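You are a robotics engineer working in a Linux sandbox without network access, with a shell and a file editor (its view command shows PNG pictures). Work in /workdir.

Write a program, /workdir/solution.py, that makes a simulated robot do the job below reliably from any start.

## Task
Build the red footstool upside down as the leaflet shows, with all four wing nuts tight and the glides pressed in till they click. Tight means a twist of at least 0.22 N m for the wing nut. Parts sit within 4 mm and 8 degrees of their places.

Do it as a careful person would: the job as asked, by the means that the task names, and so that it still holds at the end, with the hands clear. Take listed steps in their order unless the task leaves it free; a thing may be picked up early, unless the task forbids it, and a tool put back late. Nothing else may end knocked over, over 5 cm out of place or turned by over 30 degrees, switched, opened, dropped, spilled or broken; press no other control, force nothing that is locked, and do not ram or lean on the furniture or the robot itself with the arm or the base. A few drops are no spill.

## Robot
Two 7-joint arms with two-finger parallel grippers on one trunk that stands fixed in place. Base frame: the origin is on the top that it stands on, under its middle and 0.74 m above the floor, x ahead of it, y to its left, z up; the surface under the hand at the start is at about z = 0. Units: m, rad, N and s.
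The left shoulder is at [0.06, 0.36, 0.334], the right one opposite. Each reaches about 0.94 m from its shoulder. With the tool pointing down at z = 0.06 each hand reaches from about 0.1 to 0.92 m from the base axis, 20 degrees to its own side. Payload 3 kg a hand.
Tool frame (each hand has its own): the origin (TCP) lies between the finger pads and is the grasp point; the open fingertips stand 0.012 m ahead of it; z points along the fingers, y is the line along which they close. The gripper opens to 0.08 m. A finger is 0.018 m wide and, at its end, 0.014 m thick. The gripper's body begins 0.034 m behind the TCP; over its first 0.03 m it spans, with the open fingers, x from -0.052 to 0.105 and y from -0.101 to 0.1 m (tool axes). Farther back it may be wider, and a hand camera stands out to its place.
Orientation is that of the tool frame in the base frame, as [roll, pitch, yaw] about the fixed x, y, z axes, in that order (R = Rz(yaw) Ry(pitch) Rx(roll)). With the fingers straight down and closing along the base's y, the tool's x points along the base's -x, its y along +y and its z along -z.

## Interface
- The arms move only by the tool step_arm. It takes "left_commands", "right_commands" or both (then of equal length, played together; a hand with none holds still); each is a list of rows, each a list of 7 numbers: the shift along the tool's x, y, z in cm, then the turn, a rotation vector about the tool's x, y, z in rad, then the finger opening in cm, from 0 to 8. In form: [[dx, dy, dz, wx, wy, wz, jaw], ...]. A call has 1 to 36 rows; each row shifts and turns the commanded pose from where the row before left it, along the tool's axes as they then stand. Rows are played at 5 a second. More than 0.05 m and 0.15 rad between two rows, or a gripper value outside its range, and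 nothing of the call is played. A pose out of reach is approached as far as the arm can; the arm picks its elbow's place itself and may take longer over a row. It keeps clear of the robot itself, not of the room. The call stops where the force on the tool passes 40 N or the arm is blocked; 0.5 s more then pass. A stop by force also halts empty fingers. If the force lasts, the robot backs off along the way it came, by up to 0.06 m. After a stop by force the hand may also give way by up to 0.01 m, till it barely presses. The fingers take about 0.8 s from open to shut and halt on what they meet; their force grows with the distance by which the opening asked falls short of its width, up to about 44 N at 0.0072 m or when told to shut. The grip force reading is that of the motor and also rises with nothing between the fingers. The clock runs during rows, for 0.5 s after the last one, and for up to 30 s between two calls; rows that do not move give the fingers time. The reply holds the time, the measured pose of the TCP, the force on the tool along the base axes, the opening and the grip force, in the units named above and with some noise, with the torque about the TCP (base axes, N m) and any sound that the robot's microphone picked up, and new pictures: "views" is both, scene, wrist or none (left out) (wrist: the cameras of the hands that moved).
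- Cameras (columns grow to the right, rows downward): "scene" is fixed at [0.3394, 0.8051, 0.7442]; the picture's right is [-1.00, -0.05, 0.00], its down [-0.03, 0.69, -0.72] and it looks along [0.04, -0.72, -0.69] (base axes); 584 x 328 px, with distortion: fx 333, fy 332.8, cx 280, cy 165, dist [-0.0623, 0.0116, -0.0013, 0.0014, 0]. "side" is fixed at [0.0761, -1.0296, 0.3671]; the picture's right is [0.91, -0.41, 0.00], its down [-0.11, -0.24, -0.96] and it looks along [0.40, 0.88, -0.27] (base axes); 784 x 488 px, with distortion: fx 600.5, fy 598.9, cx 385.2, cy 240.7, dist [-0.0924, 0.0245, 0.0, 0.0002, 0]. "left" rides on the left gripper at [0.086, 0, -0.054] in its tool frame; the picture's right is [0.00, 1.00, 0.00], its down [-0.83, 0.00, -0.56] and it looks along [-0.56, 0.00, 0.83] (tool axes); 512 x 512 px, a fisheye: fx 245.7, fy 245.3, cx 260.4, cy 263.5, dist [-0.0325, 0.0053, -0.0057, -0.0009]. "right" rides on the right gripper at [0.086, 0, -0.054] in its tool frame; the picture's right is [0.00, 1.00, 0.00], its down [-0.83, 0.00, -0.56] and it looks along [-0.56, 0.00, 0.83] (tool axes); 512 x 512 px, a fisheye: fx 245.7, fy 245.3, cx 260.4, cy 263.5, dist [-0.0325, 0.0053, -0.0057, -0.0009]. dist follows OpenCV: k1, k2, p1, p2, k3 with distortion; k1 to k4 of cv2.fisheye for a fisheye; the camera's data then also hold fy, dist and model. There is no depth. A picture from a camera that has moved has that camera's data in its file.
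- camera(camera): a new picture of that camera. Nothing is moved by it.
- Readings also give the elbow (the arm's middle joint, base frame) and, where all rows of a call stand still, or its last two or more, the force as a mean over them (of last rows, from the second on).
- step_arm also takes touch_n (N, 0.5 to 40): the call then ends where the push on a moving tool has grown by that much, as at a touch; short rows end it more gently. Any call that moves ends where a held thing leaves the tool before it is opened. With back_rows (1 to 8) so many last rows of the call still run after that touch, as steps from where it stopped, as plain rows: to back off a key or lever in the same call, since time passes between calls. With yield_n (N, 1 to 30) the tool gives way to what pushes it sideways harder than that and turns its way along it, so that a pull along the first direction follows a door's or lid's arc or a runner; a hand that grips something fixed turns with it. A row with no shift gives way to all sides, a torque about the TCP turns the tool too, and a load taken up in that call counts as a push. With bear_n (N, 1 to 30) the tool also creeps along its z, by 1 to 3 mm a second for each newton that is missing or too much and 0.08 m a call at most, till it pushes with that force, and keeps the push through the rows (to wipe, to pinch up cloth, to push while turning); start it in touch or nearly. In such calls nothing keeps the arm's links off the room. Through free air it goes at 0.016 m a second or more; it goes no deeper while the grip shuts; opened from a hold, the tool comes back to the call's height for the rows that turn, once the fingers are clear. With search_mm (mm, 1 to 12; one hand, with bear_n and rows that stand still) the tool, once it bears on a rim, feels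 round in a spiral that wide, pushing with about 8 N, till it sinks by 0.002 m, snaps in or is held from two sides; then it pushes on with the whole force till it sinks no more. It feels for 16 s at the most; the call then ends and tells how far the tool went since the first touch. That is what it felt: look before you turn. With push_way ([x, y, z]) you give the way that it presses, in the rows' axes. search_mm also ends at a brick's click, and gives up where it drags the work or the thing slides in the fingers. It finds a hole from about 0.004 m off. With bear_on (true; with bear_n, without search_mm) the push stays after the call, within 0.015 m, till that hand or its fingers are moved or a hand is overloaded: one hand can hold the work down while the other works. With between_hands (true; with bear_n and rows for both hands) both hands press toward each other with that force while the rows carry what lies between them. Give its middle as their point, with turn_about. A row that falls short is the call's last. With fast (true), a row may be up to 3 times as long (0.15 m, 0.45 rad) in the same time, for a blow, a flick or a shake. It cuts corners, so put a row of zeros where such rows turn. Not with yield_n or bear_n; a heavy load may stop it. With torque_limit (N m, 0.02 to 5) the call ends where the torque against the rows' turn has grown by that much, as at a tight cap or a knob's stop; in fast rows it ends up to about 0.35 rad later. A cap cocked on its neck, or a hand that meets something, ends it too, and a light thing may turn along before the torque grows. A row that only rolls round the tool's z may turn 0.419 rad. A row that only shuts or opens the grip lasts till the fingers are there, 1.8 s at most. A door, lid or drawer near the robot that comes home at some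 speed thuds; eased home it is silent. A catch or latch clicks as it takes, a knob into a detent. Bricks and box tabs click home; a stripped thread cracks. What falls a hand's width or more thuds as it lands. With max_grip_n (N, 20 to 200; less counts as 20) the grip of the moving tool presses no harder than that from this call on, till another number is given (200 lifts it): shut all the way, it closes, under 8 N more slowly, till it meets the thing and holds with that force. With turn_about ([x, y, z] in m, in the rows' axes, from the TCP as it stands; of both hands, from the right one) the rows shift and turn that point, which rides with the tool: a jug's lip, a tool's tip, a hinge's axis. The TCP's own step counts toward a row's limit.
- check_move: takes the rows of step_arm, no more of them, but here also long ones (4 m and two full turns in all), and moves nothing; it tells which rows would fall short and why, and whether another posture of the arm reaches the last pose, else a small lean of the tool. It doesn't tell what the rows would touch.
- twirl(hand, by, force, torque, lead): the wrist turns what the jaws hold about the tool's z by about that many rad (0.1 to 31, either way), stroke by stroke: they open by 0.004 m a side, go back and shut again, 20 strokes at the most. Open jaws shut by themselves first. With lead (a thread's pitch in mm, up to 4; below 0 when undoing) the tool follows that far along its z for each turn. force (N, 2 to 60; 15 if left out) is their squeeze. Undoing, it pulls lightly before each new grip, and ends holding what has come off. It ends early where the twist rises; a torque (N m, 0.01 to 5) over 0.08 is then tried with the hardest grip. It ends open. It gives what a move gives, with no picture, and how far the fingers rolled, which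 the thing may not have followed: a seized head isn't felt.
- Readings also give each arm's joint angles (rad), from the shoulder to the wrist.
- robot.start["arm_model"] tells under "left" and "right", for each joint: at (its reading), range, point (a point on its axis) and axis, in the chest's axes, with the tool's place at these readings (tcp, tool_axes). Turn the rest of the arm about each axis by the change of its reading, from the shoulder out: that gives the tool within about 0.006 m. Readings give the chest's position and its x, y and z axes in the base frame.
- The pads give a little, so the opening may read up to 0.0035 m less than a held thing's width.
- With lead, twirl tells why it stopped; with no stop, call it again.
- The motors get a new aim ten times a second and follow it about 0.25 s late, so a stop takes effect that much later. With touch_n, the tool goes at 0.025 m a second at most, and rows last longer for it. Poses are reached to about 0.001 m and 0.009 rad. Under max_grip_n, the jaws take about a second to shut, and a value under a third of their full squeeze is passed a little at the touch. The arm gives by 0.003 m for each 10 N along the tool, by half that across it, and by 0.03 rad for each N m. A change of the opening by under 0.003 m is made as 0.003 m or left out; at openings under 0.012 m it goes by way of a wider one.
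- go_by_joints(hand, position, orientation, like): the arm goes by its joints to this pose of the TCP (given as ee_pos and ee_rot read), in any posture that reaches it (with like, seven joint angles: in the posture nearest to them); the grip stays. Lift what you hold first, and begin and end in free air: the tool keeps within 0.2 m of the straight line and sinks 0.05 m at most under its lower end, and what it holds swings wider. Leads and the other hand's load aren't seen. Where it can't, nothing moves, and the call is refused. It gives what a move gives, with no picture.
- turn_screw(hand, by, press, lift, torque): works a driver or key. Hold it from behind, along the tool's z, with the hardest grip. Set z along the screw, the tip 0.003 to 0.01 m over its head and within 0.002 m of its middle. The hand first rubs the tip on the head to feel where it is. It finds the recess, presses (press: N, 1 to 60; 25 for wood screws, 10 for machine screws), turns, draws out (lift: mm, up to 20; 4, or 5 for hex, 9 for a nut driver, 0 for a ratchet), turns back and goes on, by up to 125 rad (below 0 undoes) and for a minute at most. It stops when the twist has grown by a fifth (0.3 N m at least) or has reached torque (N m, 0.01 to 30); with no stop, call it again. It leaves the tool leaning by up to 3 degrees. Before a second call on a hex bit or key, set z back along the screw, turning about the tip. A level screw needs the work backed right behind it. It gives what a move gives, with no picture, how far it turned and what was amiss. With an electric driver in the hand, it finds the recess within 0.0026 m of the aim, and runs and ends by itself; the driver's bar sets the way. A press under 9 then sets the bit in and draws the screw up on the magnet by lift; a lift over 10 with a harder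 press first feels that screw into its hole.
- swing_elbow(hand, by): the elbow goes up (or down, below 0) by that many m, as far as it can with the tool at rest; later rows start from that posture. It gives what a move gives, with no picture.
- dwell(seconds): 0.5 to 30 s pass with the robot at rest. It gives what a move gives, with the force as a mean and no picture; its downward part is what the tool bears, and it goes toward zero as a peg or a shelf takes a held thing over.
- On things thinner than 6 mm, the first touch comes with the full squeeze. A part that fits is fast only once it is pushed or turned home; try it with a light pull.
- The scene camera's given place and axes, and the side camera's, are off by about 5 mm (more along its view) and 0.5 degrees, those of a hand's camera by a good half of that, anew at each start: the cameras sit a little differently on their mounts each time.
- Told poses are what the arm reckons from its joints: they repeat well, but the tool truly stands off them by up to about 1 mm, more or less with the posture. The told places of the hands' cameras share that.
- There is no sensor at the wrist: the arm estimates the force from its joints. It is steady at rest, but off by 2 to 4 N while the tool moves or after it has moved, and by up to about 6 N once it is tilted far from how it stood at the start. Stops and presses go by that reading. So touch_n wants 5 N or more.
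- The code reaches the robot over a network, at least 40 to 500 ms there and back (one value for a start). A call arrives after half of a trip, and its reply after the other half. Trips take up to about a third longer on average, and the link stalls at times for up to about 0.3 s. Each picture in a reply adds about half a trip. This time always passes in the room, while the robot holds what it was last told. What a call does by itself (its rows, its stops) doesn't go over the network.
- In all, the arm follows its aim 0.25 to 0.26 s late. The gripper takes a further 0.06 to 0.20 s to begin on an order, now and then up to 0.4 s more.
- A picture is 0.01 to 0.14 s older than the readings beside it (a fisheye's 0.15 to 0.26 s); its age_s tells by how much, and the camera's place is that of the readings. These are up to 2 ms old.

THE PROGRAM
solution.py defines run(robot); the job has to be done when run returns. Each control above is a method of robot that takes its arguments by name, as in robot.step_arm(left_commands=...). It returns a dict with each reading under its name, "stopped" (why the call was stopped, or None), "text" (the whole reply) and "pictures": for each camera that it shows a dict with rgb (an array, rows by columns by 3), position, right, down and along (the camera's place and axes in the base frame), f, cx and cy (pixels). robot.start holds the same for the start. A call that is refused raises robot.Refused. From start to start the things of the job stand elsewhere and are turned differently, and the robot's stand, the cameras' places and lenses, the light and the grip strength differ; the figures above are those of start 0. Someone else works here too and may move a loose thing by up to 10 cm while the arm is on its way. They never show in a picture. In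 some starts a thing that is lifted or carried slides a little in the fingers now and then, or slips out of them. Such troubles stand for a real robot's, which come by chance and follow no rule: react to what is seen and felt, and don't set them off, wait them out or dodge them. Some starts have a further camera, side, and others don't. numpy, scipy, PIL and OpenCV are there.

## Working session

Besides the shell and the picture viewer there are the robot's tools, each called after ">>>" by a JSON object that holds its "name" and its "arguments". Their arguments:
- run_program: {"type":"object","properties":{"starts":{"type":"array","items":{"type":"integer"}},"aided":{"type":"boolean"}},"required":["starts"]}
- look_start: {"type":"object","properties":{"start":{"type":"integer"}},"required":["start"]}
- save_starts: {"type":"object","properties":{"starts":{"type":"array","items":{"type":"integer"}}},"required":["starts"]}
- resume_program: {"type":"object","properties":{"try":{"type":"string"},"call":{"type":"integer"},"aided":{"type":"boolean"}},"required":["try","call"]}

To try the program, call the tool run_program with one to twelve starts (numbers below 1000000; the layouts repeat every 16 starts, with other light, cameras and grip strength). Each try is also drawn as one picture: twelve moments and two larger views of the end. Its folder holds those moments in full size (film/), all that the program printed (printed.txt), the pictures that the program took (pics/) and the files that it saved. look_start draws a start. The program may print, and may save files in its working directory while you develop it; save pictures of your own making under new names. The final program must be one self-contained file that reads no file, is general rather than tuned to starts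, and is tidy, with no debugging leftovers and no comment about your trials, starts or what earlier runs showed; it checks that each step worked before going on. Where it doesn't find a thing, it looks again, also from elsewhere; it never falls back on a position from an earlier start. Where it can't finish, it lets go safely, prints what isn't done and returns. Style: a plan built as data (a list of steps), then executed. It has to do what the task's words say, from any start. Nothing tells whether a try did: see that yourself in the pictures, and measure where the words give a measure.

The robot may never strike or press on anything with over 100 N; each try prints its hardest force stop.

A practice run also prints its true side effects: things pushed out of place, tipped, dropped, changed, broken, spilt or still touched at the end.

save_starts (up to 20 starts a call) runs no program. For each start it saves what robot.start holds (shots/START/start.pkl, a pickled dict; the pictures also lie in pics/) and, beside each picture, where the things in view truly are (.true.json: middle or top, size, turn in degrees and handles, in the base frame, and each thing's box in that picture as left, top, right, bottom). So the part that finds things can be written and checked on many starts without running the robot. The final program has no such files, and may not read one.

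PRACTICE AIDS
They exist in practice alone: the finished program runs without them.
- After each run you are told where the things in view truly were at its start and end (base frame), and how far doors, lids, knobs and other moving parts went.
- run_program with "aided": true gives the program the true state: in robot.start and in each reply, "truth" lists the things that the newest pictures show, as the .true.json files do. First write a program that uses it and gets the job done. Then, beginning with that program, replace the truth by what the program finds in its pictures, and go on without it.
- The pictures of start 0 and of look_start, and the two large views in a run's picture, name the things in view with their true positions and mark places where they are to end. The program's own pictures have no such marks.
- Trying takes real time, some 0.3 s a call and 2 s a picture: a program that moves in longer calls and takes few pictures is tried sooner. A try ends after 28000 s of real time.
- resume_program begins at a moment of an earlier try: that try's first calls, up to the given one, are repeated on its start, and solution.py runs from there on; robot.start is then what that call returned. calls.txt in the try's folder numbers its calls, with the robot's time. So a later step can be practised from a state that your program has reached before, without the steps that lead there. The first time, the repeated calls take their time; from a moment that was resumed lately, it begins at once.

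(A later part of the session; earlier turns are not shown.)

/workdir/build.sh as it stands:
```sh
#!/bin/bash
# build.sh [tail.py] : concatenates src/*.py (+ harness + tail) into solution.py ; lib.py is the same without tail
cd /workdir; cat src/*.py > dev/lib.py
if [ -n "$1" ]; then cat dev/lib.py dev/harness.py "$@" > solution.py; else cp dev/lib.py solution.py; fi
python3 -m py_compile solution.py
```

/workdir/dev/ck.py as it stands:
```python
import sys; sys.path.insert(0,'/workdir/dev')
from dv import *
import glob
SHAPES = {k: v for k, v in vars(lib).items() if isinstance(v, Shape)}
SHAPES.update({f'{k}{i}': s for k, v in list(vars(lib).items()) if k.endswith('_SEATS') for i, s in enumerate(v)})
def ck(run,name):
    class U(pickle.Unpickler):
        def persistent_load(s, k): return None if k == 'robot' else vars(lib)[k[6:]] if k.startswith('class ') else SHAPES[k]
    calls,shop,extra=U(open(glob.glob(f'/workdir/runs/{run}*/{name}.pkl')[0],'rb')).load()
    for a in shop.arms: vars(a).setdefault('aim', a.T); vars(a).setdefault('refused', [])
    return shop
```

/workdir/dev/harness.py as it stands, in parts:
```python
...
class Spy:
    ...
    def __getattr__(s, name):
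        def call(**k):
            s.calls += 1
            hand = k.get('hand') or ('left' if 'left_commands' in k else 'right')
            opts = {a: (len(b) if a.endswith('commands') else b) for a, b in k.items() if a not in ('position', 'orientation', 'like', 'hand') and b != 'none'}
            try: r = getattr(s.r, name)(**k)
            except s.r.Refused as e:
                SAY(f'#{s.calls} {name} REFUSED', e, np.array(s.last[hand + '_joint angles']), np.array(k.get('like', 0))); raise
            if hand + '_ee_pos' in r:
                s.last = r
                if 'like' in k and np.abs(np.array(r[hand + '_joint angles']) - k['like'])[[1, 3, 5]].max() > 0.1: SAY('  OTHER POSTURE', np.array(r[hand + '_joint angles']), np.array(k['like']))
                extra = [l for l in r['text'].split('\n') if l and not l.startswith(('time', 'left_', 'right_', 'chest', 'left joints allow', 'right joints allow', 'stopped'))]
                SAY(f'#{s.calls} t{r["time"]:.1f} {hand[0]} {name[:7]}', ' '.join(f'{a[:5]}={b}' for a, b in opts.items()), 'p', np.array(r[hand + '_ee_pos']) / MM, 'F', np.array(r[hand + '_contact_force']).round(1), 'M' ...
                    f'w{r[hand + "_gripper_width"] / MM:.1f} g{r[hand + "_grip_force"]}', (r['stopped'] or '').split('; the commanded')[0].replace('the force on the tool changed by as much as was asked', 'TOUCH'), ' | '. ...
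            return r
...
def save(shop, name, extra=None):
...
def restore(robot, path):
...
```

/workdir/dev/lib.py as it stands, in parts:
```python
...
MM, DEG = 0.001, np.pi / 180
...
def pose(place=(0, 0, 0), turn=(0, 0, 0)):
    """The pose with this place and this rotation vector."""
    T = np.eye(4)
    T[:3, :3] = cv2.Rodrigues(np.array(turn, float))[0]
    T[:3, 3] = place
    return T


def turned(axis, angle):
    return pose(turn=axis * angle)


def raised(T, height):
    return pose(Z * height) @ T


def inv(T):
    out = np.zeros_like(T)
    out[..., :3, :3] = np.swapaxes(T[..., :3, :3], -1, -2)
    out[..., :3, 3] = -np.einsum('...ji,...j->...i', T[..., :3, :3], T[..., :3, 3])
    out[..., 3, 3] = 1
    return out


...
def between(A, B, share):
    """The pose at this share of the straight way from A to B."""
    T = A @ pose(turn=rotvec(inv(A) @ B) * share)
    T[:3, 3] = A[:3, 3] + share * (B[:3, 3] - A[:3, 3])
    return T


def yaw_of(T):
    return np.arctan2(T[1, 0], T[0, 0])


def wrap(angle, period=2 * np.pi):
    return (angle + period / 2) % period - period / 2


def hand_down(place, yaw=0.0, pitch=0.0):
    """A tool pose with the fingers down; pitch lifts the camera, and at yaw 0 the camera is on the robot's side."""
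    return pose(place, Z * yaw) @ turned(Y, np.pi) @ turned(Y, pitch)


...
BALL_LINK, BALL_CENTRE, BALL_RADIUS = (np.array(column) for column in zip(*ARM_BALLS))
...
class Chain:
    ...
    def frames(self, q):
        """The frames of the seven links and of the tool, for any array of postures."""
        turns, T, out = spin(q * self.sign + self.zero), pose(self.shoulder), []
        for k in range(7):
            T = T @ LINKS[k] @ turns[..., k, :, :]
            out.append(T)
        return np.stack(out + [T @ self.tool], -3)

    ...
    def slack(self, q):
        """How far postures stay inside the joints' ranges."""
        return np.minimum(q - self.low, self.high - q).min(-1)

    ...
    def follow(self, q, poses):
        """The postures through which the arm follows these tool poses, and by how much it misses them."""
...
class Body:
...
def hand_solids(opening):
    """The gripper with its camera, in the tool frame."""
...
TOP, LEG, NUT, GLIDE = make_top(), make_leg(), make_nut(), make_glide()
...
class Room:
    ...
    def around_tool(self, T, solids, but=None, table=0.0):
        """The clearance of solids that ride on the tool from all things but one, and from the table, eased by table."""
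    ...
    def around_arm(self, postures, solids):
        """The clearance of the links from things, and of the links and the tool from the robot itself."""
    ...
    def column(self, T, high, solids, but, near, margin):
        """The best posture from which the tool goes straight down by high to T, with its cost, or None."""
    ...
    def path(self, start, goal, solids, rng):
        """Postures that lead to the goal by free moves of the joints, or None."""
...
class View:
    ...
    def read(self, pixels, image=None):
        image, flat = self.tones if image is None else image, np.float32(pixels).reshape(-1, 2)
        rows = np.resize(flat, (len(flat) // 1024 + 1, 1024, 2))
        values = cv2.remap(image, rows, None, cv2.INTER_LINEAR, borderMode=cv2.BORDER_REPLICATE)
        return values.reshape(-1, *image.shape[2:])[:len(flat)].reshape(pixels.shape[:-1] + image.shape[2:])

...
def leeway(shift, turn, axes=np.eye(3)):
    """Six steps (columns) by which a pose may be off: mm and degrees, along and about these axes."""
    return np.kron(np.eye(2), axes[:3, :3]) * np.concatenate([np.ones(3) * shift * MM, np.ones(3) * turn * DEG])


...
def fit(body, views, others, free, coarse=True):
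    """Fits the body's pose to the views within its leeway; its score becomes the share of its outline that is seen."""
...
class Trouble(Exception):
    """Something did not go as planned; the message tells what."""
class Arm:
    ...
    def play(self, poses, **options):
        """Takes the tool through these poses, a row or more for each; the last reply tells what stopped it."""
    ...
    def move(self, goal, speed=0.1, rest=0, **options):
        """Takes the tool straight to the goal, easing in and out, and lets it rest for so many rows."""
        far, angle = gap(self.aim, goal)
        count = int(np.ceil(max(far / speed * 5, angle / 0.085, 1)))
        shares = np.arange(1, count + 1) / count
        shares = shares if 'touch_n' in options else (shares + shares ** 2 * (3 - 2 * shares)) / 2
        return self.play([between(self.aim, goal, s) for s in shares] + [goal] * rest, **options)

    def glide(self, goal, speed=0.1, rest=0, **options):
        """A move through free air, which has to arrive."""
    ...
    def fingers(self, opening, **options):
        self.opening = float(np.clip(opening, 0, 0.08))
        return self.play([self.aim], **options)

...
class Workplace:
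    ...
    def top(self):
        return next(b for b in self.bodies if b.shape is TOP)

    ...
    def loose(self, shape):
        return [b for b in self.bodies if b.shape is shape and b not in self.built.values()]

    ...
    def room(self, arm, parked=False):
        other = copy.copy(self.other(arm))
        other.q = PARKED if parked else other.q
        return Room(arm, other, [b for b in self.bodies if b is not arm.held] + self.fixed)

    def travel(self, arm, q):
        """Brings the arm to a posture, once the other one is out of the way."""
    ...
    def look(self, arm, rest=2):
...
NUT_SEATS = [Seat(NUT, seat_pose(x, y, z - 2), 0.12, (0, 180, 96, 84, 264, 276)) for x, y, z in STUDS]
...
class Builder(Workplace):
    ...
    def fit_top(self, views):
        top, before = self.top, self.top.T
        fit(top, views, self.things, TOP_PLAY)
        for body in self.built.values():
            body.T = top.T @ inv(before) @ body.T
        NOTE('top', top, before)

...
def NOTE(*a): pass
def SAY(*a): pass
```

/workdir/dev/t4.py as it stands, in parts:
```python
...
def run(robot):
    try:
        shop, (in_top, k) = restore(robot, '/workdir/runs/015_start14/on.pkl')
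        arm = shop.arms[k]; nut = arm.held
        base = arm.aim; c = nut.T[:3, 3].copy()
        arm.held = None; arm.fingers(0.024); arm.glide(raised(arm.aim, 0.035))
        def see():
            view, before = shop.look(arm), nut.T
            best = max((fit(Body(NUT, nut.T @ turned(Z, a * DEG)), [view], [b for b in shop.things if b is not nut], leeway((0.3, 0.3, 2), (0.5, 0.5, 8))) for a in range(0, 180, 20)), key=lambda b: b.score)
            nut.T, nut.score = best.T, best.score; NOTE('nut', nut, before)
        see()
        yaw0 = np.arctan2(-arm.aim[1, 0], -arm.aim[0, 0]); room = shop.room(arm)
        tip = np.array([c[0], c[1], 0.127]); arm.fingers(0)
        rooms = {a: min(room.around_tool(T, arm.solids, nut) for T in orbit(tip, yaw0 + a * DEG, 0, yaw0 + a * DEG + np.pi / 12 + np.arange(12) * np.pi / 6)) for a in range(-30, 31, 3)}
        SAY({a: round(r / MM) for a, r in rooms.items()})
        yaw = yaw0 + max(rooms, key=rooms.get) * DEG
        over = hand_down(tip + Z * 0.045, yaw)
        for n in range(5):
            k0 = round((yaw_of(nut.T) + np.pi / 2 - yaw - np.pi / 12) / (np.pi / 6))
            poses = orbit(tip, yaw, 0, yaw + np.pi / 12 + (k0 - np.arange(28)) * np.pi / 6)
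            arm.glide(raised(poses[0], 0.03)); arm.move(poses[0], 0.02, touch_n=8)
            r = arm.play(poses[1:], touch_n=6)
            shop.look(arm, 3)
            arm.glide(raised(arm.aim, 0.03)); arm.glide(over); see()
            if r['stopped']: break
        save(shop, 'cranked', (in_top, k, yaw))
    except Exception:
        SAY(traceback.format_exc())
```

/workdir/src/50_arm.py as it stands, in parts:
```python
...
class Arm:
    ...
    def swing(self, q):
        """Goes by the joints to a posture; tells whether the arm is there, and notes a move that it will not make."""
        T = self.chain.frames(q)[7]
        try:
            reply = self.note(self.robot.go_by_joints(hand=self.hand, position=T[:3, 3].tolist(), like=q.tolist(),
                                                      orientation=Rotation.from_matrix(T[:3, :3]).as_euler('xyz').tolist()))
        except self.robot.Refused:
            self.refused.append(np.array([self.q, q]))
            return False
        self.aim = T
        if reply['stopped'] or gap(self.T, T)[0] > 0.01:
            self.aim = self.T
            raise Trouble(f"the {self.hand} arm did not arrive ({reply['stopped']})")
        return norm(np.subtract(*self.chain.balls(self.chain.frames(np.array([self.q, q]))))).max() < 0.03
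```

```bash
cd /workdir; cut -c1-190 runs/018_start14/log.txt | tail -n +7
```

```text
#235 t408.9 r step_ar right=5 p [378.4  86.6 169. ] F [-1.3 -2.  -2.5] M [ 0.19 -0.13 -0.12] w0.0 g28.2  
#236 t411.1 r step_ar right=8 touch=8 p [378.8  86.7 139.3] F [-1.9  1.2 -0.2] M [-0.19 -0.08 -0.08] w0.0 g27.4  
#237 t412.8 r step_ar right=36 touch=6 p [386.5  75.5 138.9] F [-1.   1.1 -0.1] M [-0.15  0.    0.01] w0.0 g27.8 stopped in row 3 (right hand): TOUCH 
#238 t414.1 r step_ar right=3 views=wrist p [386.4  75.5 138.9] F [-0.9  1.1 -0.1] M [-0.16  0.    0.01] w0.0 g27.7  
#239 t415.2 r step_ar right=2 p [386.6  75.  168.7] F [-1.9  0.8 -1.5] M [-0.08 -0.09 -0.11] w0.0 g28.2  
#240 t416.2 r step_ar right=2 p [371.9  63.3 172.4] F [-1.2  0.6 -0.7] M [-0.11  0.05 -0.17] w0.0 g28.3  
#241 t417.2 r step_ar right=2 views=wrist p [371.9  63.5 172.2] F [-1.1  0.6 -0.6] M [-0.11  0.04 -0.16] w0.0 g28.1  
  nut wing nut score 0.64 at [371.74  63.76 121.84] yaw 134.0 tilt 0.3 moved [-0.05  0.13 -0.3 ] [  0.02   0.03 139.21]
== saved cranked at call 241, cpu 3
```

```bash
cd /workdir; sed -i 's/r = arm.play(poses\[1:\], touch_n=6)/r = arm.play(poses[1:], touch_n=10)/; s/for n in range(5):/for n in range(7):/; s/            if r\[.stopped.\]: break/            if r["stopped"] and nut.T[2, 3] < 0.117: break/' dev/t4.py; ./build.sh dev/t4.py
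```

```text
(no output)
```

>>> {"name": "resume_program", "arguments": {"try": "015_start14", "call": 230}}

```text
start 14: the program ran to its end; ended at 472 s after 26 calls; force stops 0; side effects: none; picture: runs/019_start14/film.png
truly, at the start (base frame, m): padded footstool top middle [0.372, 0.005, 0.069], turned -89.0 degrees; turned leg middle [0.609, 0.327, 0.089], turned -161.0 degrees; turned leg middle [0.469, 0.434, 0.089], turned -169.0 degrees; turned leg middle [0.191, 0.445, 0.089], turned -25.0 degrees; turned leg middle [0.534, 0.182, 0.089], turned 85.0 degrees; long rail middle [0.448, -0.252, 0.024], turned -86.0 degrees; long rail middle [0.594, -0.323, 0.024], turned 127.0 degrees; notched rail middle [0.381, -0.293, 0.024], turned 107.0 degrees; notched rail middle [0.464, -0.419, 0.024], turned -63.0 degrees; long cleat middle [0.293, -0.279, 0.006], turned -101.0 degrees; short cleat middle [0.147, -0.157, 0.006], turned 84.0 degrees; wing nut middle [0.186, 0.263, 0.01], turned 135.0 degrees; wing nut middle [0.217, 0.011, 0.01], turned 76.0 degrees; wing nut middle [0.087, 0.128, 0.01], turned -35.0 degrees; wing nut middle [0.271, 0.453, 0.01], turned 169.0 degrees; floor glide middle [0.292, 0.52, 0.011], turned 50.0 degrees
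truly, at the end (base frame, m): padded footstool top middle [0.373, 0.004, 0.069], turned -89.0 degrees; turned leg middle [0.447, 0.115, 0.144], turned 180.0 degrees; turned leg middle [0.449, -0.106, 0.144], turned 91.0 degrees; turned leg middle [0.297, 0.113, 0.144], turned -89.0 degrees; turned leg middle [0.299, -0.107, 0.144], turned 0.0 degrees; long rail middle [0.298, 0.004, 0.092], turned 91.0 degrees; long rail middle [0.448, 0.005, 0.092], turned 91.0 degrees; notched rail middle [0.373, -0.107, 0.092], turned -179.0 degrees; notched rail middle [0.371, 0.114, 0.092], turned 1.0 degrees; long cleat middle [0.373, 0.004, 0.11], turned -89.0 degrees; short cleat middle [0.147, -0.157, 0.006], turned 84.0 degrees; wing nut middle [0.372, 0.062, 0.126], turned 3.0 degrees; wing nut middle [0.217, 0.011, 0.01], turned 76.0 degrees; wing nut middle [0.087, 0.128, 0.01], turned -35.0 degrees; wing nut middle [0.271, 0.453, 0.01], turned 169.0 degrees; floor glide middle [0.292, 0.52, 0.011], turned 50.0 degrees
```

```bash
cd /workdir; cut -c1-170 runs/019_start14/log.txt | grep -E "touch=10|nut|right=3 views|Error"
```

```text
  nut wing nut score 0.53 at [371.77  63.68 122.18] yaw -4.6 tilt 0.3 moved [-0.01 -0.06  0.3 ] [ 0.01 -0.    0.91]
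#237 t425.3 r step_ar right=36 touch=10 p [390.8  51.6 139.4] F [-2.3  2.  -2.5] M [-0.36 -0.16 -0.2 ] w0.0 g27.8  
#238 t426.5 r step_ar right=3 views=wrist p [390.9  51.8 139.5] F [-2.3  2.1 -2.5] M [-0.35 -0.16 -0.2 ] w0.0 g27.7  
  nut wing nut score 0.66 at [371.71  63.79 120.26] yaw 122.8 tilt 0.3 moved [-0.07  0.12 -1.92] [ -0.08   0.07 127.47]
#244 t446.7 r step_ar right=36 touch=10 p [357.5  82.7 138.9] F [-3.9 -2.1 -0.2] M [-0.19  0.04 -0.18] w0.0 g28.1  
#245 t447.9 r step_ar right=3 views=wrist p [357.5  83.2 138.9] F [-3.3 -1.4 -0.5] M [-0.16  0.02 -0.17] w0.0 g27.8  
  nut wing nut score 0.62 at [371.63  63.85 118.15] yaw -81.2 tilt 0.3 moved [ 0.09  0.02 -2.11] [ -0.04   0.03 155.95]
#252 t467.5 r step_ar right=36 touch=10 p [386.1  78.6 138.2] F [-0.3  1.5  0.8] M [-0.28  0.11 -0.09] w0.0 g27.7 stopped in row 31 (right hand): TOUCH 
#253 t468.7 r step_ar right=3 views=wrist p [385.9  79.3 138.2] F [-0.2  0.3  0. ] M [-0.1   0.1  -0.07] w0.0 g28.5  
  nut wing nut score 0.28 at [371.61  63.75 116.31] yaw -2.7 tilt 0.3 moved [ 0.11 -0.03 -1.84] [ 0.02  0.03 78.47]
```

```bash
cd /workdir; python3 - <<'EOF'
p='dev/t4.py'; s=open(p).read()
s=s.replace("""        save(shop, 'cranked', (in_top, k, yaw))
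""","""        view = shop.look(arm); shop.fit_top([view]); nut.T[:2, 3] = (shop.top.T @ in_top)[:2, 3]; see()
        save(shop, 'cranked', (in_top, k, yaw))
        c = nut.T[:3, 3].copy(); start = yaw + wrap(yaw_of(nut.T) - yaw, np.pi)
        SAY('yaws', yaw / DEG, start / DEG)
        start = np.clip(start, yaw - 10 * DEG, yaw + 12 * DEG)
        arm.fingers(0.04); arm.glide(hand_down(c + Z * 0.05, start)); arm.move(hand_down(c + Z * 0.016, start), 0.02, touch_n=8)
        arm.play([arm.aim] * 3); arm.fingers(0); arm.play([arm.aim] * 3); shop.look(arm, 3)
        for n in range(1, 14):
            T = hand_down(c + Z * 0.016, start - n * 2 * DEG)
            if shop.room(arm).around_tool(T, arm.solids, nut, table=0.1) < 0.002: SAY('no room'); break
            r = arm.play([T] * 4)
            SAY('   yaw', (np.arctan2(-arm.T[1, 0], -arm.T[0, 0]) - start) / DEG, 'of', -2 * n)
        shop.look(arm, 3); arm.fingers(0.04); arm.play([arm.aim] * 3); arm.glide(raised(arm.aim, 0.035)); see()
        save(shop, 'twisted', (in_top, k, yaw))
""")
open(p,'w').write(s)
EOF
./build.sh dev/t4.py
```

```text
(no output)
```

>>> {"name": "resume_program", "arguments": {"try": "015_start14", "call": 230}}

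```text
start 14: the program ran to its end; ended at 522 s after 64 calls; force stops 0; side effects: none; picture: runs/020_start14/film.png
truly, at the start (base frame, m): padded footstool top middle [0.372, 0.005, 0.069], turned -89.0 degrees; turned leg middle [0.609, 0.327, 0.089], turned -161.0 degrees; turned leg middle [0.469, 0.434, 0.089], turned -169.0 degrees; turned leg middle [0.191, 0.445, 0.089], turned -25.0 degrees; turned leg middle [0.534, 0.182, 0.089], turned 85.0 degrees; long rail middle [0.448, -0.252, 0.024], turned -86.0 degrees; long rail middle [0.594, -0.323, 0.024], turned 127.0 degrees; notched rail middle [0.381, -0.293, 0.024], turned 107.0 degrees; notched rail middle [0.464, -0.419, 0.024], turned -63.0 degrees; long cleat middle [0.293, -0.279, 0.006], turned -101.0 degrees; short cleat middle [0.147, -0.157, 0.006], turned 84.0 degrees; wing nut middle [0.186, 0.263, 0.01], turned 135.0 degrees; wing nut middle [0.217, 0.011, 0.01], turned 76.0 degrees; wing nut middle [0.087, 0.128, 0.01], turned -35.0 degrees; wing nut middle [0.271, 0.453, 0.01], turned 169.0 degrees; floor glide middle [0.292, 0.52, 0.011], turned 50.0 degrees
truly, at the end (base frame, m): padded footstool top middle [0.372, 0.004, 0.069], turned -89.0 degrees; turned leg middle [0.446, 0.115, 0.144], turned -180.0 degrees; turned leg middle [0.449, -0.105, 0.144], turned 91.0 degrees; turned leg middle [0.296, 0.114, 0.144], turned -89.0 degrees; turned leg middle [0.298, -0.107, 0.144], turned 1.0 degrees; long rail middle [0.297, 0.004, 0.092], turned 91.0 degrees; long rail middle [0.448, 0.005, 0.092], turned 91.0 degrees; notched rail middle [0.373, -0.107, 0.092], turned -179.0 degrees; notched rail middle [0.371, 0.115, 0.092], turned 1.0 degrees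; long cleat middle [0.372, 0.004, 0.11], turned -89.0 degrees; short cleat middle [0.147, -0.157, 0.006], turned 84.0 degrees; wing nut middle [0.372, 0.062, 0.126], turned -13.0 degrees; wing nut middle [0.217, 0.011, 0.01], turned 76.0 degrees; wing nut middle [0.087, 0.128, 0.01], turned -35.0 degrees; wing nut middle [0.271, 0.453, 0.01], turned 169.0 degrees; floor glide middle [0.292, 0.52, 0.011], turned 50.0 degrees
```

```bash
cd /workdir; cut -c1-170 runs/020_start14/log.txt | sed -n '/stopped in row/,$p'
```

```text
#237 t420.2 r step_ar right=36 touch=10 p [380.6  44.  138.6] F [-1.9  1.3 -1.1] M [-0.22 -0.12 -0.12] w0.0 g27.8 stopped in row 24 (right hand): TOUCH 
#238 t421.5 r step_ar right=3 views=wrist p [380.8  44.1 138.5] F [-2.6  0.5  0. ] M [-0.11 -0.19 -0.08] w0.0 g28.2  
#239 t422.6 r step_ar right=2 p [380.7  44.2 168.8] F [-1.4 -0.5 -0.8] M [-0.06 -0.13  0.02] w0.0 g27.7  
#240 t423.6 r step_ar right=2 p [372.   63.2 173. ] F [-1.   0.1 -2. ] M [-0.03  0.03 -0.08] w0.0 g28.2  
#241 t424.6 r step_ar right=2 views=wrist p [372.1  63.1 172.8] F [-1.2  0.5 -1.9] M [-0.08  0.01 -0.08] w0.0 g27.7  
  nut wing nut score 0.60 at [371.7   63.78 120.75] yaw 44.4 tilt 0.3 moved [-0.08  0.16 -1.39] [-0.06  0.03 49.57]
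#242 t425.9 r step_ar right=2 p [354.4  79.8 169.5] F [ 0.5  0.7 -2.7] M [-0.15  0.27 -0.06] w0.0 g27.8  
#243 t428.1 r step_ar right=8 touch=8 p [354.6  79.6 138.8] F [-0.8  2.3  0. ] M [-0.2   0.12  0.01] w0.0 g27.9  
#244 t433.8 r step_ar right=36 touch=10 p [357.8  51.6 138.4] F [-2.3  2.  -0.6] M [-0.21 -0.03  0.  ] w0.0 g28.3 stopped in row 14 (right hand): TOUCH 
#245 t435.0 r step_ar right=3 views=wrist p [356.9  51.4 139.4] F [-3.1  0.9 -1.8] M [-0.06 -0.06  0.04] w0.0 g28.2  
#246 t436.1 r step_ar right=2 p [357.1  51.7 169.5] F [-3.2  1.4 -1. ] M [-0.18 -0.17 -0.04] w0.0 g28.3  
#247 t437.1 r step_ar right=2 p [371.9  63.9 173.1] F [-1.4  0.3 -0.2] M [-0.04 -0.02 -0.16] w0.0 g28.1  
#248 t438.1 r step_ar right=2 views=wrist p [372.   63.6 172.7] F [-1.  -0.1 -0.3] M [-0.02  0.04 -0.14] w0.0 g28.1  
  nut wing nut score 0.67 at [371.69  63.76 120.21] yaw 130.8 tilt 0.3 moved [-0.01  0.01 -0.53] [-0.02  0.07 86.39]
#249 t439.3 r step_ar right=2 p [361.8  41.7 169.4] F [-1.6  2.2 -1.2] M [-0.21  0.14 -0.05] w0.0 g27.7  
#250 t441.5 r step_ar right=8 touch=8 p [361.4  41.8 139.3] F [-1.   1.6 -1. ] M [-0.24  0.13 -0.06] w0.0 g28.2  
#251 t455.2 r step_ar right=36 touch=10 p [354.6  79.8 139.3] F [-2.4 -0.8 -1.1] M [ 0.04  0.07 -0.05] w0.0 g27.7  
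#252 t456.4 r step_ar right=3 views=wrist p [354.6  79.7 139.3] F [-2.7  0.1 -1. ] M [ 0.05  0.07 -0.05] w0.0 g27.7  
#253 t457.5 r step_ar right=2 p [355.   79.5 169.1] F [-0.8  0.1 -2.3] M [-0.04  0.27 -0.17] w0.0 g28.6  
#254 t458.6 r step_ar right=2 p [372.9  63.5 172.7] F [-3.1  2.8 -1.3] M [-0.31  0.01  0.  ] w0.0 g28.1  
#255 t459.4 r step_ar right=1 p [371.7  64.1 172.1] F [-1.1  2.7 -0.8] M [-0.28  0.08 -0.03] w0.0 g28.4  
#256 t460.4 r step_ar right=2 views=wrist p [371.5  64.2 171.8] F [-1.3  2.8 -1.1] M [-0.28  0.03 -0.05] w0.0 g27.9  
  nut wing nut score 0.67 at [371.64  63.75 117.76] yaw -67.3 tilt 0.3 moved [ 0.02  0.03 -2.45] [  0.04  -0.01 161.95]
#257 t461.6 r step_ar right=2 p [384.8  81.6 168.9] F [-2.4  0.6 -0.9] M [-0.04 -0.03 -0.16] w0.0 g27.3  
#258 t463.9 r step_ar right=8 touch=8 p [385.   81.8 138.9] F [-2.4  0.3 -0.5] M [-0.21 -0.05 -0.13] w0.0 g28.4  
#259 t476.5 r step_ar right=36 touch=10 p [385.6  80.2 139.1] F [-1.5  1.4 -0.7] M [-0.21 -0.01 -0.14] w0.0 g28.0 stopped in row 33 (right hand): TOUCH 
#260 t477.8 r step_ar right=3 views=wrist p [385.5  80.1 139.1] F [-0.9  1.6 -1. ] M [-0.24  0.05 -0.12] w0.0 g27.9  
#261 t478.9 r step_ar right=2 p [386.   79.9 168.7] F [ 0.2  0.2 -2.6] M [-0.07  0.16 -0.15] w0.0 g27.4  
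#262 t479.9 r step_ar right=2 p [371.   63.2 171.7] F [-0.4  1.7 -1.6] M [-0.18  0.14 -0.11] w0.0 g27.9  
#263 t480.9 r step_ar right=2 views=wrist p [371.1  63.4 171.7] F [-0.4  1.6 -1.6] M [-0.19  0.13 -0.1 ] w0.0 g28.3  
  nut wing nut score 0.51 at [371.68  63.44 117.11] yaw 3.7 tilt 0.3 moved [ 0.32 -0.08 -0.65] [ 0.06  0.07 70.98]
#264 t482.1 r step_ar right=2 p [377.8  86.8 168.7] F [-2.4  0.1 -1.3] M [ 0.   -0.11 -0.16] w0.0 g28.1  
#265 t484.4 r step_ar right=8 touch=8 p [377.8  86.8 138.6] F [-0.3 -0.8  0.4] M [-0.02  0.2  -0.05] w0.0 g27.9  
#266 t485.9 r step_ar right=36 touch=10 p [385.6  78.2 138.7] F [-1.8  1.5 -2.6] M [-0.17  0.   -0.09] w0.0 g28.1 stopped in row 3 (right hand): TOUCH 
#267 t487.2 r step_ar right=3 views=wrist p [385.6  78.3 138.7] F [-1.9  1.2 -2.6] M [-0.17  0.   -0.09] w0.0 g28.3  
#268 t488.3 r step_ar right=2 p [385.3  78.4 169.3] F [-0.8  1.7 -4. ] M [-0.27  0.04 -0.14] w0.0 g28.4  
#269 t489.3 r step_ar right=2 p [371.4  63.6 172.5] F [ 0.4  2.2 -0.6] M [-0.26  0.27 -0.09] w0.0 g28.0  
#270 t490.3 r step_ar right=2 views=wrist p [371.3  63.5 172.3] F [ 0.   2.2 -0.9] M [-0.24  0.23 -0.09] w0.0 g27.6  
  nut wing nut score 0.38 at [371.68  63.27 116.1 ] yaw 0.7 tilt 0.3 moved [ 0.   -0.18 -1.02] [ 0.04  0.01 -2.99]
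#271 t491.5 r step_ar right=2 views=wrist p [371.3  63.5 172.3] F [ 0.1  2.1 -0.8] M [-0.24  0.24 -0.1 ] w0.0 g28.1  
  top top score 0.81 at [372.47   3.57   0.06] yaw 90.6 tilt 0.2 moved [-1.76 -0.12 -0.1 ] [-0.05 -0.04 -0.09]
#272 t492.6 r step_ar right=2 views=wrist p [371.3  63.5 172.3] F [ 0.1  2.1 -0.9] M [-0.23  0.24 -0.09] w0.0 g28.0  
  nut wing nut score 0.61 at [371.71  62.12 116.38] yaw 4.4 tilt 0.3 moved [-0.03  0.14  0.29] [-0.05 -0.01  3.67]
== saved cranked at call 272, cpu 4
yaws 10.501367766461511 4.385569952457332
#273 t494.0 r step_ar right=1 p [371.3  63.5 172.3] F [ 0.1  2.1 -0.9] M [-0.23  0.25 -0.09] w40.0 g0.1  
#274 t495.0 r step_ar right=2 p [371.5  61.8 166.3] F [-1.   0.7  0.4] M [-0.13  0.1  -0.02] w40.0 g0.2  
#275 t497.4 r step_ar right=9 touch=8 p [371.7  61.6 132. ] F [-1.3  1.5  0.4] M [-0.22 -0.01 -0.08] w40.0 g0.0  
#276 t498.6 r step_ar right=3 p [371.8  61.6 132.2] F [-1.2  1.4  0.3] M [-0.21 -0.01 -0.07] w40.0 g0.1  
#277 t499.8 r step_ar right=1 p [371.7  61.6 132.2] F [-1.4  1.5  0.4] M [-0.18  0.01 -0.09] w13.6 g35.5  
#278 t501.0 r step_ar right=3 p [371.7  61.6 132.2] F [-1.3  1.5  0.4] M [-0.19  0.01 -0.09] w13.6 g36.1  
#279 t502.2 r step_ar right=3 views=wrist p [371.7  61.6 132.2] F [-1.3  1.5  0.4] M [-0.2   0.   -0.08] w13.6 g35.6  
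#280 t503.7 r step_ar right=4 p [371.8  61.6 132.2] F [0.4 0.5 0.9] M [-0.11  0.25 -0.14] w13.6 g36.1  
   yaw -1.8878948839863545 of -2
#281 t505.1 r step_ar right=4 p [371.8  61.6 132.2] F [-0.2  0.8  1.3] M [-0.08  0.18 -0.15] w13.6 g35.6  
   yaw -3.778655607918066 of -4
#282 t506.6 r step_ar right=4 p [371.7  61.6 132.2] F [-0.3  0.3  0.1] M [-0.02  0.22 -0.01] w13.6 g36.3  
   yaw -5.680033651153561 of -6
#283 t508.0 r step_ar right=4 p [371.7  61.6 132.2] F [-1.3  0.2  1.3] M [-0.02  0.13  0.  ] w13.6 g36.0  
   yaw -7.570794375085297 of -8
#284 t509.4 r step_ar right=4 p [371.7  61.6 132.2] F [-1.4  1.7  0.8] M [-0.16  0.01  0.01] w13.6 g36.1  
   yaw -9.748033996582416 of -10
#285 t510.8 r step_ar right=4 p [371.7  61.6 132.2] F [-2.6 -0.2  2.2] M [-0.15  0.16 -0.12] w13.6 g36.2  
   yaw -11.867977838566459 of -12
#286 t512.2 r step_ar right=4 p [371.7  61.6 132.1] F [-1.4  1.3  1.2] M [-0.24  0.15 -0.01] w13.6 g36.6  
   yaw -13.816034342011273 of -14
#287 t513.7 r step_ar right=4 p [371.7  61.6 132.1] F [-0.9  1.9  1. ] M [-0.12 -0.04  0.03] w13.8 g35.9  
   yaw -15.706795065942982 of -16
#288 t515.1 r step_ar right=4 p [371.7  61.6 132.1] F [-1.9 -1.2  1.8] M [-0.1   0.1   0.07] w13.8 g36.3  
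   yaw -17.65485156938777 of -18
#289 t516.5 r step_ar right=4 p [371.6  61.6 132.1] F [0.4 2.1 0.8] M [-0.17  0.13  0.02] w13.8 g35.6  
   yaw -19.602908072832587 of -20
no room
#290 t517.7 r step_ar right=3 views=wrist p [371.6  61.7 132.1] F [-0.4  1.2  0.8] M [-0.22  0.14  0.  ] w13.8 g36.1  
#291 t519.0 r step_ar right=1 p [371.6  61.6 132. ] F [-0.9  0.4  0.7] M [-0.07  0.15 -0.07] w39.8 g0.1  
#292 t520.2 r step_ar right=3 p [371.6  61.6 132.1] F [-0.9  0.3  0.7] M [-0.06  0.16 -0.07] w39.8 g0.1  
#293 t521.2 r step_ar right=2 p [371.8  61.4 167.4] F [-1.1  0.2 -2.3] M [-0.07  0.01 -0.18] w39.8 g0.1  
#294 t522.2 r step_ar right=2 views=wrist p [371.7  61.5 167.3] F [-1.1  0.3 -2.2] M [-0.07  0.01 -0.17] w39.8 g0.1  
  nut wing nut score 0.59 at [371.74  62.19 116.74] yaw 168.1 tilt 0.3 moved [0.03 0.08 0.36] [ -0.02   0.02 163.73]
== saved twisted at call 294, cpu 4
```

```bash
cd /workdir
cat > src/85_nuts.py <<'EOF'


# ---------------------------------------------------------------- work with an empty hand inside the stool

class Chore(NamedTuple):
    cost: float
    opening: float
    poses: list


def orbit(centre, yaw, pitch, turns, start):
    """Tool poses that take the shut fingertips clockwise round an upright axis, while the hand sways above them."""
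    level, out = hand_down(centre, yaw), []
    for k in round((start - yaw) / (30 * DEG) - 0.5) - np.arange(int(12 * turns) + 1):
        way = np.array([np.cos(yaw + (k + 0.5) * 30 * DEG), np.sin(yaw + (k + 0.5) * 30 * DEG), 0]) @ level[:3, :3]
        aside = np.sign(way) * (0.009, 0.014, 0) + 0.0098 * way
        out.append(level @ pose(aside, np.cross(Z, aside) / 0.16) @ turned(Y, pitch) @ pose(-0.012 * Z))
    return out


class Fitter(Builder):

    def prepare(self, chores, body, high, margin=0.005):
        """Picks the cheapest chore that a hand has room for, and brings that hand above its first pose."""
        rooms, best = {arm: self.room(arm, True) for arm in self.arms}, None
        for chore in sorted(chores, key=lambda c: c.cost):
            if best and chore.cost + 0.3 > best[0]:
                break
            solids = hand_solids(chore.opening)
            if any(rooms[self.active].around_tool(T, solids, body) < margin for T in chore.poses[::-1]):
                continue
            for arm, room in rooms.items():
                found = room.column(chore.poses[0], high, solids, body, arm.q, 0.003)
                if found:
                    way, miss = arm.chain.follow(found[0], [raised(chore.poses[0], high / 2)] + chore.poses)
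                    cost = chore.cost + found[1] + 0.4 * (arm is not self.active)
                    if miss < 0.001 and arm.chain.slack(way).min() > 0.04 and room.around_arm(way, solids).min() > 0.002 \
                            and (not best or cost < best[0]):
                        best = cost, arm, chore, found[0]
        if not best:
            raise Trouble(f'no hand has room at the {body.shape.name}')
        _, arm, chore, q = best
        arm.fingers(chore.opening)
        self.travel(arm, q)
        return arm, chore

    def see_nut(self, arm, seat):
        nut, view = self.built[seat], self.look(arm)
        self.fit_top([view])
        others, before = [b for b in self.things if b is not nut], nut.T
        T = raised(self.top.T @ seat.T, nut.T[2, 3] - (self.top.T @ seat.T)[2, 3])
        best = max((fit(Body(NUT, T @ turned(Z, a * DEG)), [view], others, leeway((0.5, 0.5, 2), (0.5, 0.5, 8)))
                    for a in range(0, 180, 20)), key=lambda b: b.score)
        nut.T, nut.score = best.T, best.score
        NOTE('nut', nut, before)

    def strokes(self, nut):
        out = []
        for lag, pitch, half, sweep in itertools.product(range(0, 56, 6), (0, 12, 24, -15), (0, 180), (12, 24, 36, 48)):
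            yaws = yaw_of(nut.T) + (half - lag - np.arange(0, sweep + 1, 12)) * DEG
            poses = [hand_down(nut.T[:3, 3] + Z * (0.018 + abs(pitch) * 1e-4), yaw, pitch * DEG) for yaw in yaws]
            out.append(Chore(lag / 100 + abs(pitch) / 60 - sweep / 30, 0.038, poses))
        return out
EOF
cat > dev/t5.py <<'EOF'

def run(robot):
    try:
        shop, (in_top, k, yaw) = restore(robot, '/workdir/runs/020_start14/twisted.pkl'); shop.__class__ = Fitter
        arm = shop.arms[k]; nut = min(shop.loose(NUT), key=lambda b: -b.T[2, 3]); seat = NUT_SEATS[0]; shop.built[seat] = nut
        SAY(shop.top.T @ seat.T, nut.T)
        arm.glide(raised(arm.aim, 0.09))
        for n in range(4):
            t = time.process_time()
            arm, chore = shop.prepare(shop.strokes(nut), nut, 0.125); top = shop.top.T
            yaw = lambda T: np.arctan2(-T[1, 0], -T[0, 0])
            SAY('stroke', arm.hand, [round(yaw(T) / DEG) for T in chore.poses], 'pitch', np.arcsin(chore.poses[0][2, 0]) / DEG, 'nut', yaw_of(nut.T) / DEG, 'cpu', time.process_time() - t)
            arm.glide(raised(chore.poses[0], 0.035), 0.06); shop.see_nut(arm, seat)
            poses = [shop.top.T @ inv(top) @ T for T in chore.poses]
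            arm.move(poses[0], 0.02, touch_n=8); arm.play([arm.aim] * 3)
            arm.fingers(0); arm.play([arm.aim] * 3)
            for A, B in zip(poses, poses[1:]):
                for s in (1 / 3, 2 / 3, 1):
                    T = between(A, B, s); r = arm.play([T] * 4); SAY('   lag', wrap(yaw(arm.T) - yaw(T)) / DEG, 'at', yaw(T) / DEG)
            shop.look(arm); arm.fingers(0.038); arm.play([arm.aim] * 3); arm.glide(raised(arm.aim, 0.035)); shop.see_nut(arm, seat)
            arm.glide(raised(arm.aim, 0.09))
        save(shop, 'twisted', (in_top, k, None))
    except Exception:
        SAY(traceback.format_exc())
EOF
./build.sh dev/t5.py
```

```text
(no output)
```

>>> {"name": "resume_program", "arguments": {"try": "020_start14", "call": 294}}

```text
start 14: the program ran to its end; ended at 539 s after 8 calls; force stops 0; side effects: none; picture: runs/021_start14/film.png
truly, at the start (base frame, m): padded footstool top middle [0.372, 0.005, 0.069], turned -89.0 degrees; turned leg middle [0.609, 0.327, 0.089], turned -161.0 degrees; turned leg middle [0.469, 0.434, 0.089], turned -169.0 degrees; turned leg middle [0.191, 0.445, 0.089], turned -25.0 degrees; turned leg middle [0.534, 0.182, 0.089], turned 85.0 degrees; long rail middle [0.448, -0.252, 0.024], turned -86.0 degrees; long rail middle [0.594, -0.323, 0.024], turned 127.0 degrees; notched rail middle [0.381, -0.293, 0.024], turned 107.0 degrees; notched rail middle [0.464, -0.419, 0.024], turned -63.0 degrees; long cleat middle [0.293, -0.279, 0.006], turned -101.0 degrees; short cleat middle [0.147, -0.157, 0.006], turned 84.0 degrees; wing nut middle [0.186, 0.263, 0.01], turned 135.0 degrees; wing nut middle [0.217, 0.011, 0.01], turned 76.0 degrees; wing nut middle [0.087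, 0.128, 0.01], turned -35.0 degrees; wing nut middle [0.271, 0.453, 0.01], turned 169.0 degrees; floor glide middle [0.292, 0.52, 0.011], turned 50.0 degrees
truly, at the end (base frame, m): padded footstool top middle [0.372, 0.004, 0.069], turned -89.0 degrees; turned leg middle [0.446, 0.115, 0.144], turned -180.0 degrees; turned leg middle [0.449, -0.105, 0.144], turned 91.0 degrees; turned leg middle [0.296, 0.114, 0.144], turned -89.0 degrees; turned leg middle [0.298, -0.107, 0.144], turned 1.0 degrees; long rail middle [0.297, 0.004, 0.092], turned 91.0 degrees; long rail middle [0.448, 0.005, 0.092], turned 91.0 degrees; notched rail middle [0.373, -0.107, 0.092], turned -179.0 degrees; notched rail middle [0.371, 0.115, 0.092], turned 1.0 degrees; long cleat middle [0.372, 0.004, 0.11], turned -89.0 degrees; short cleat middle [0.147, -0.157, 0.006], turned 84.0 degrees; wing nut middle [0.372, 0.062, 0.126], turned -13.0 degrees; wing nut middle [0.217, 0.011, 0.01], turned 76.0 degrees; wing nut middle [0.087, 0.128, 0.01], turned -35.0 degrees; wing nut middle [0.271, 0.453, 0.01], turned 169.0 degrees; floor glide middle [0.292, 0.52, 0.011], turned 50.0 degrees
```

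```bash
cd /workdir; cut -c1-170 runs/021_start14/log.txt | sed -E 's/step_ar right=//; s/ p \[[^]]*\]//' | paste -sd'\n' | awk '/^   lag/{printf " %s\n",$0; next} {printf "\n%s",$0}' | grep -v '^$'
```

```text
[[-0.01 -1.   -0.    0.37]
 [ 1.   -0.01  0.    0.06]
 [-0.   -0.    1.    0.12]
 [ 0.    0.    0.    1.  ]] [[-0.98 -0.21  0.    0.37]
 [ 0.21 -0.98  0.    0.06]
 [ 0.    0.    1.    0.12]
 [ 0.    0.    0.    1.  ]]
#295 t523.9 r 5 F [-0.5 -0.2 -2.2] M [ 0.01  0.14 -0.1 ] w39.8 g0.0  
#296 t526.0 r 1 F [-0.4 -0.2 -2.2] M [ 0.    0.15 -0.09] w39.8 g0.0  
#297 t531.1 r go_by_j  F [-1.5  1.3 -0.5] M [-0.18  0.07 -0.02] w39.8 g0.0  
#298 t532.7 r go_by_j  F [-1.3  1.4 -0.5] M [-0.19  0.08 -0.01] w39.8 g0.0  
#299 t534.4 r go_by_j  F [-1.3  1.4 -0.5] M [-0.19  0.09 -0.01] w39.8 g0.0  
#300 t536.0 r go_by_j  F [-1.4  1.5 -0.5] M [-0.2   0.08 -0.01] w39.8 g0.0  
#301 t537.6 r go_by_j  F [-1.4  1.3 -0.6] M [-0.19  0.09 -0.02] w39.8 g0.1  
#302 t539.2 r go_by_j  F [-1.4  1.4 -0.4] M [-0.19  0.1  -0.02] w39.8 g0.0  
Traceback (most recent call last):
  File "solution.py", line 1655, in run
    arm, chore = shop.prepare(shop.strokes(nut), nut, 0.125); top = shop.top.T
                 ~~~~~~~~~~~~^^^^^^^^^^^^^^^^^^^^^^^^^^^^^^^
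  File "solution.py", line 1570, in prepare
    self.travel(arm, q)
    ~~~~~~~~~~~^^^^^^^^
  File "solution.py", line 1368, in travel
    raise Trouble(f'the {arm.hand} arm finds no free path')
<run_path>.Trouble: the right arm finds no free path
```

```bash
cd /workdir; tail -8 runs/021_start14/calls.txt | cut -c1-400; python3 - <<'EOF'
import sys; sys.path.insert(0,'dev')
from ck import *
shop=ck('020','twisted'); print(shop.arms[1].q, shop.arms[1].chain.low, shop.arms[1].chain.high)
EOF
grep -h "OTHER POSTURE" runs/*/log.txt | head -20
```

```text
295 523.9 s step_arm
296 526.0 s step_arm
297 531.1 s go_by_joints
298 532.7 s go_by_joints
299 534.4 s go_by_joints
300 536.0 s go_by_joints
301 537.6 s go_by_joints
302 539.2 s go_by_joints
[ 1.367  0.199 -0.428  2.309  0.129  0.653  1.119] [-2.862 -1.728 -2.862  0.105 -2.862 -0.576 -3.648] [2.862 1.728 2.862 3.037 2.862 3.124 2.077]
  OTHER POSTURE [ 1.11 -0.04 -0.35  2.11 -0.01  1.07 -0.16] [ 0.95 -0.04 -0.2   2.11 -0.    1.07 -0.16]
  OTHER POSTURE [ 0.38  0.02  0.18  2.31 -0.01  0.81 -3.13] [ 0.69  0.02 -0.12  2.32  0.    0.8  -3.14]
  OTHER POSTURE [ 0.38  0.02  0.18  2.31 -0.01  0.81 -3.13] [ 0.69  0.02 -0.12  2.32  0.    0.8  -3.14]
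  OTHER POSTURE [ 0.38  0.02  0.18  2.31 -0.01  0.81 -3.13] [ 0.69  0.02 -0.12  2.32  0.    0.8  -3.14]
  OTHER POSTURE [ 0.38  0.02  0.18  2.31 -0.01  0.81 -3.13] [ 0.69  0.02 -0.12  2.32  0.    0.8  -3.14]
  OTHER POSTURE [ 0.38  0.02  0.18  2.31 -0.01  0.81 -3.13] [ 0.69  0.02 -0.12  2.32  0.    0.8  -3.14]
  OTHER POSTURE [ 0.38  0.02  0.18  2.31 -0.01  0.81 -3.13] [ 0.69  0.02 -0.12  2.32  0.    0.8  -3.14]
  OTHER POSTURE [ 0.19  0.03  0.26  1.76 -0.01  1.31 -0.82] [ 0.43  0.02  0.01  1.76 -0.    1.31 -0.82]
```

```bash
cd /workdir; python3 - <<'EOF'
p='dev/harness.py'; s=open(p).read()
s=s.replace("""np.abs(np.array(r[hand + '_joint angles']) - k['like'])[[1, 3, 5]].max() > 0.1""","""np.abs(np.array(r[hand + '_joint angles']) - k['like']).max() > 0.08""")
open(p,'w').write(s)
EOF
./build.sh dev/t5.py
```

```text
(no output)
```

>>> {"name": "resume_program", "arguments": {"try": "020_start14", "call": 294}}

```text
start 14: the program ran to its end; ended at 539 s after 8 calls; force stops 0; side effects: none; picture: runs/022_start14/film.png
truly, at the start (base frame, m): padded footstool top middle [0.372, 0.005, 0.069], turned -89.0 degrees; turned leg middle [0.609, 0.327, 0.089], turned -161.0 degrees; turned leg middle [0.469, 0.434, 0.089], turned -169.0 degrees; turned leg middle [0.191, 0.445, 0.089], turned -25.0 degrees; turned leg middle [0.534, 0.182, 0.089], turned 85.0 degrees; long rail middle [0.448, -0.252, 0.024], turned -86.0 degrees; long rail middle [0.594, -0.323, 0.024], turned 127.0 degrees; notched rail middle [0.381, -0.293, 0.024], turned 107.0 degrees; notched rail middle [0.464, -0.419, 0.024], turned -63.0 degrees; long cleat middle [0.293, -0.279, 0.006], turned -101.0 degrees; short cleat middle [0.147, -0.157, 0.006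], turned 84.0 degrees; wing nut middle [0.186, 0.263, 0.01], turned 135.0 degrees; wing nut middle [0.217, 0.011, 0.01], turned 76.0 degrees; wing nut middle [0.087, 0.128, 0.01], turned -35.0 degrees; wing nut middle [0.271, 0.453, 0.01], turned 169.0 degrees; floor glide middle [0.292, 0.52, 0.011], turned 50.0 degrees
truly, at the end (base frame, m): padded footstool top middle [0.372, 0.004, 0.069], turned -89.0 degrees; turned leg middle [0.446, 0.115, 0.144], turned -180.0 degrees; turned leg middle [0.449, -0.105, 0.144], turned 91.0 degrees; turned leg middle [0.296, 0.114, 0.144], turned -89.0 degrees; turned leg middle [0.298, -0.107, 0.144], turned 1.0 degrees; long rail middle [0.297, 0.004, 0.092], turned 91.0 degrees; long rail middle [0.448, 0.005, 0.092], turned 91.0 degrees; notched rail middle [0.373, -0.107, 0.092], turned -179.0 degrees; notched rail middle [0.371, 0.115, 0.092], turned 1.0 degrees; long cleat middle [0.372, 0.004, 0.11], turned -89.0 degrees; short cleat middle [0.147, -0.157, 0.006], turned 84.0 degrees; wing nut middle [0.372, 0.062, 0.126], turned -13.0 degrees; wing nut middle [0.217, 0.011, 0.01], turned 76.0 degrees; wing nut middle [0.087, 0.128, 0.01], turned -35.0 degrees; wing nut middle [0.271, 0.453, 0.01], turned 169.0 degrees; floor glide middle [0.292, 0.52, 0.011], turned 50.0 degrees
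```

```bash
cd /workdir; cut -c1-170 runs/022_start14/log.txt | sed -n 9,16p
```

```text
#296 t526.0 r step_ar right=1 p [371.   62.  257.4] F [-0.4 -0.2 -2.2] M [ 0.    0.15 -0.09] w39.8 g0.0  
  OTHER POSTURE [ 1.21  0.02 -0.28  2.25  0.01  0.87 -2.01] [ 0.74  0.02  0.2   2.24 -0.    0.88 -2.  ]
#297 t531.1 r go_by_j  p [372.2  61.5 259.2] F [-1.5  1.3 -0.5] M [-0.18  0.07 -0.02] w39.8 g0.1  
  OTHER POSTURE [ 1.21  0.02 -0.28  2.25  0.01  0.87 -2.01] [ 0.74  0.02  0.2   2.24 -0.    0.88 -2.  ]
#298 t532.7 r go_by_j  p [372.1  61.6 259.2] F [-1.3  1.4 -0.5] M [-0.19  0.08 -0.01] w39.8 g0.0  
  OTHER POSTURE [ 1.21  0.02 -0.28  2.25  0.01  0.87 -2.01] [ 0.74  0.02  0.2   2.24 -0.    0.88 -2.  ]
#299 t534.4 r go_by_j  p [372.2  61.5 259.2] F [-1.3  1.4 -0.5] M [-0.19  0.09 -0.01] w39.8 g0.1  
  OTHER POSTURE [ 1.21  0.02 -0.28  2.25  0.01  0.87 -2.01] [ 0.74  0.02  0.2   2.24 -0.    0.88 -2.  ]
```

```bash
cd /workdir; python3 - <<'EOF'
p='src/50_arm.py'; s=open(p).read()
s=s.replace("""self.chain.frames(np.array([self.q, q]))))).max() < 0.03""","""self.chain.frames(np.array([self.q, q])))))[BALL_LINK > 1].max() < 0.03""")
open(p,'w').write(s)
p='dev/harness.py'; s=open(p).read()
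s=s.replace("""np.abs(np.array(r[hand + '_joint angles']) - k['like']).max() > 0.08""","""np.abs(np.array(r[hand + '_joint angles']) - k['like'])[[1, 3, 5]].max() > 0.08""")
open(p,'w').write(s)
EOF
cat > dev/lg.sh <<'EOF'
#!/bin/bash
# compact log: lg.sh RUN
cut -c1-200 /workdir/runs/$1*/log.txt | sed -E 's/step_ar (right|left)=//; s/ +/ /g; s/\[ /[/g; s/stopped in row ([0-9]+) \((right|left) hand\):/row\1/; s/views=wrist/V/'
EOF
chmod +x dev/lg.sh; ./build.sh dev/t5.py
```

```text
(no output)
```

>>> {"name": "resume_program", "arguments": {"try": "020_start14", "call": 294}}

```text
start 14: the program ran to its end; ended at 662 s after 88 calls; force stops 0; side effects: none; picture: runs/023_start14/film.png
truly, at the start (base frame, m): padded footstool top middle [0.372, 0.005, 0.069], turned -89.0 degrees; turned leg middle [0.609, 0.327, 0.089], turned -161.0 degrees; turned leg middle [0.469, 0.434, 0.089], turned -169.0 degrees; turned leg middle [0.191, 0.445, 0.089], turned -25.0 degrees; turned leg middle [0.534, 0.182, 0.089], turned 85.0 degrees; long rail middle [0.448, -0.252, 0.024], turned -86.0 degrees; long rail middle [0.594, -0.323, 0.024], turned 127.0 degrees; notched rail middle [0.381, -0.293, 0.024], turned 107.0 degrees; notched rail middle [0.464, -0.419, 0.024], turned -63.0 degrees; long cleat middle [0.293, -0.279, 0.006], turned -101.0 degrees; short cleat middle [0.147, -0.157, 0.006], turned 84.0 degrees; wing nut middle [0.186, 0.263, 0.01], turned 135.0 degrees; wing nut middle [0.217, 0.011, 0.01], turned 76.0 degrees; wing nut middle [0.087, 0.128, 0.01], turned -35.0 degrees; wing nut middle [0.271, 0.453, 0.01], turned 169.0 degrees; floor glide middle [0.292, 0.52, 0.011], turned 50.0 degrees
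truly, at the end (base frame, m): padded footstool top middle [0.373, 0.001, 0.069], turned -91.0 degrees; turned leg middle [0.45, 0.11, 0.144], turned 179.0 degrees; turned leg middle [0.448, -0.11, 0.144], turned 90.0 degrees; turned leg middle [0.3, 0.112, 0.144], turned -90.0 degrees; turned leg middle [0.298, -0.108, 0.144], turned -1.0 degrees; long rail middle [0.299, 0.003, 0.092], turned 89.0 degrees; long rail middle [0.449, 0.0, 0.092], turned 90.0 degrees; notched rail middle [0.372, -0.11, 0.092], turned 180.0 degrees; notched rail middle [0.374, 0.112, 0.092], turned 0.0 degrees; long cleat middle [0.374, 0.001, 0.11], turned -91.0 degrees; short cleat middle [0.147, -0.157, 0.006], turned 84.0 degrees; wing nut middle [0.374, 0.059, 0.126], turned -79.0 degrees; wing nut middle [0.217, 0.011, 0.01], turned 76.0 degrees; wing nut middle [0.087, 0.128, 0.01], turned -35.0 degrees; wing nut middle [0.271, 0.453, 0.01], turned 169.0 degrees; floor glide middle [0.292, 0.52, 0.011], turned 50.0 degrees
```

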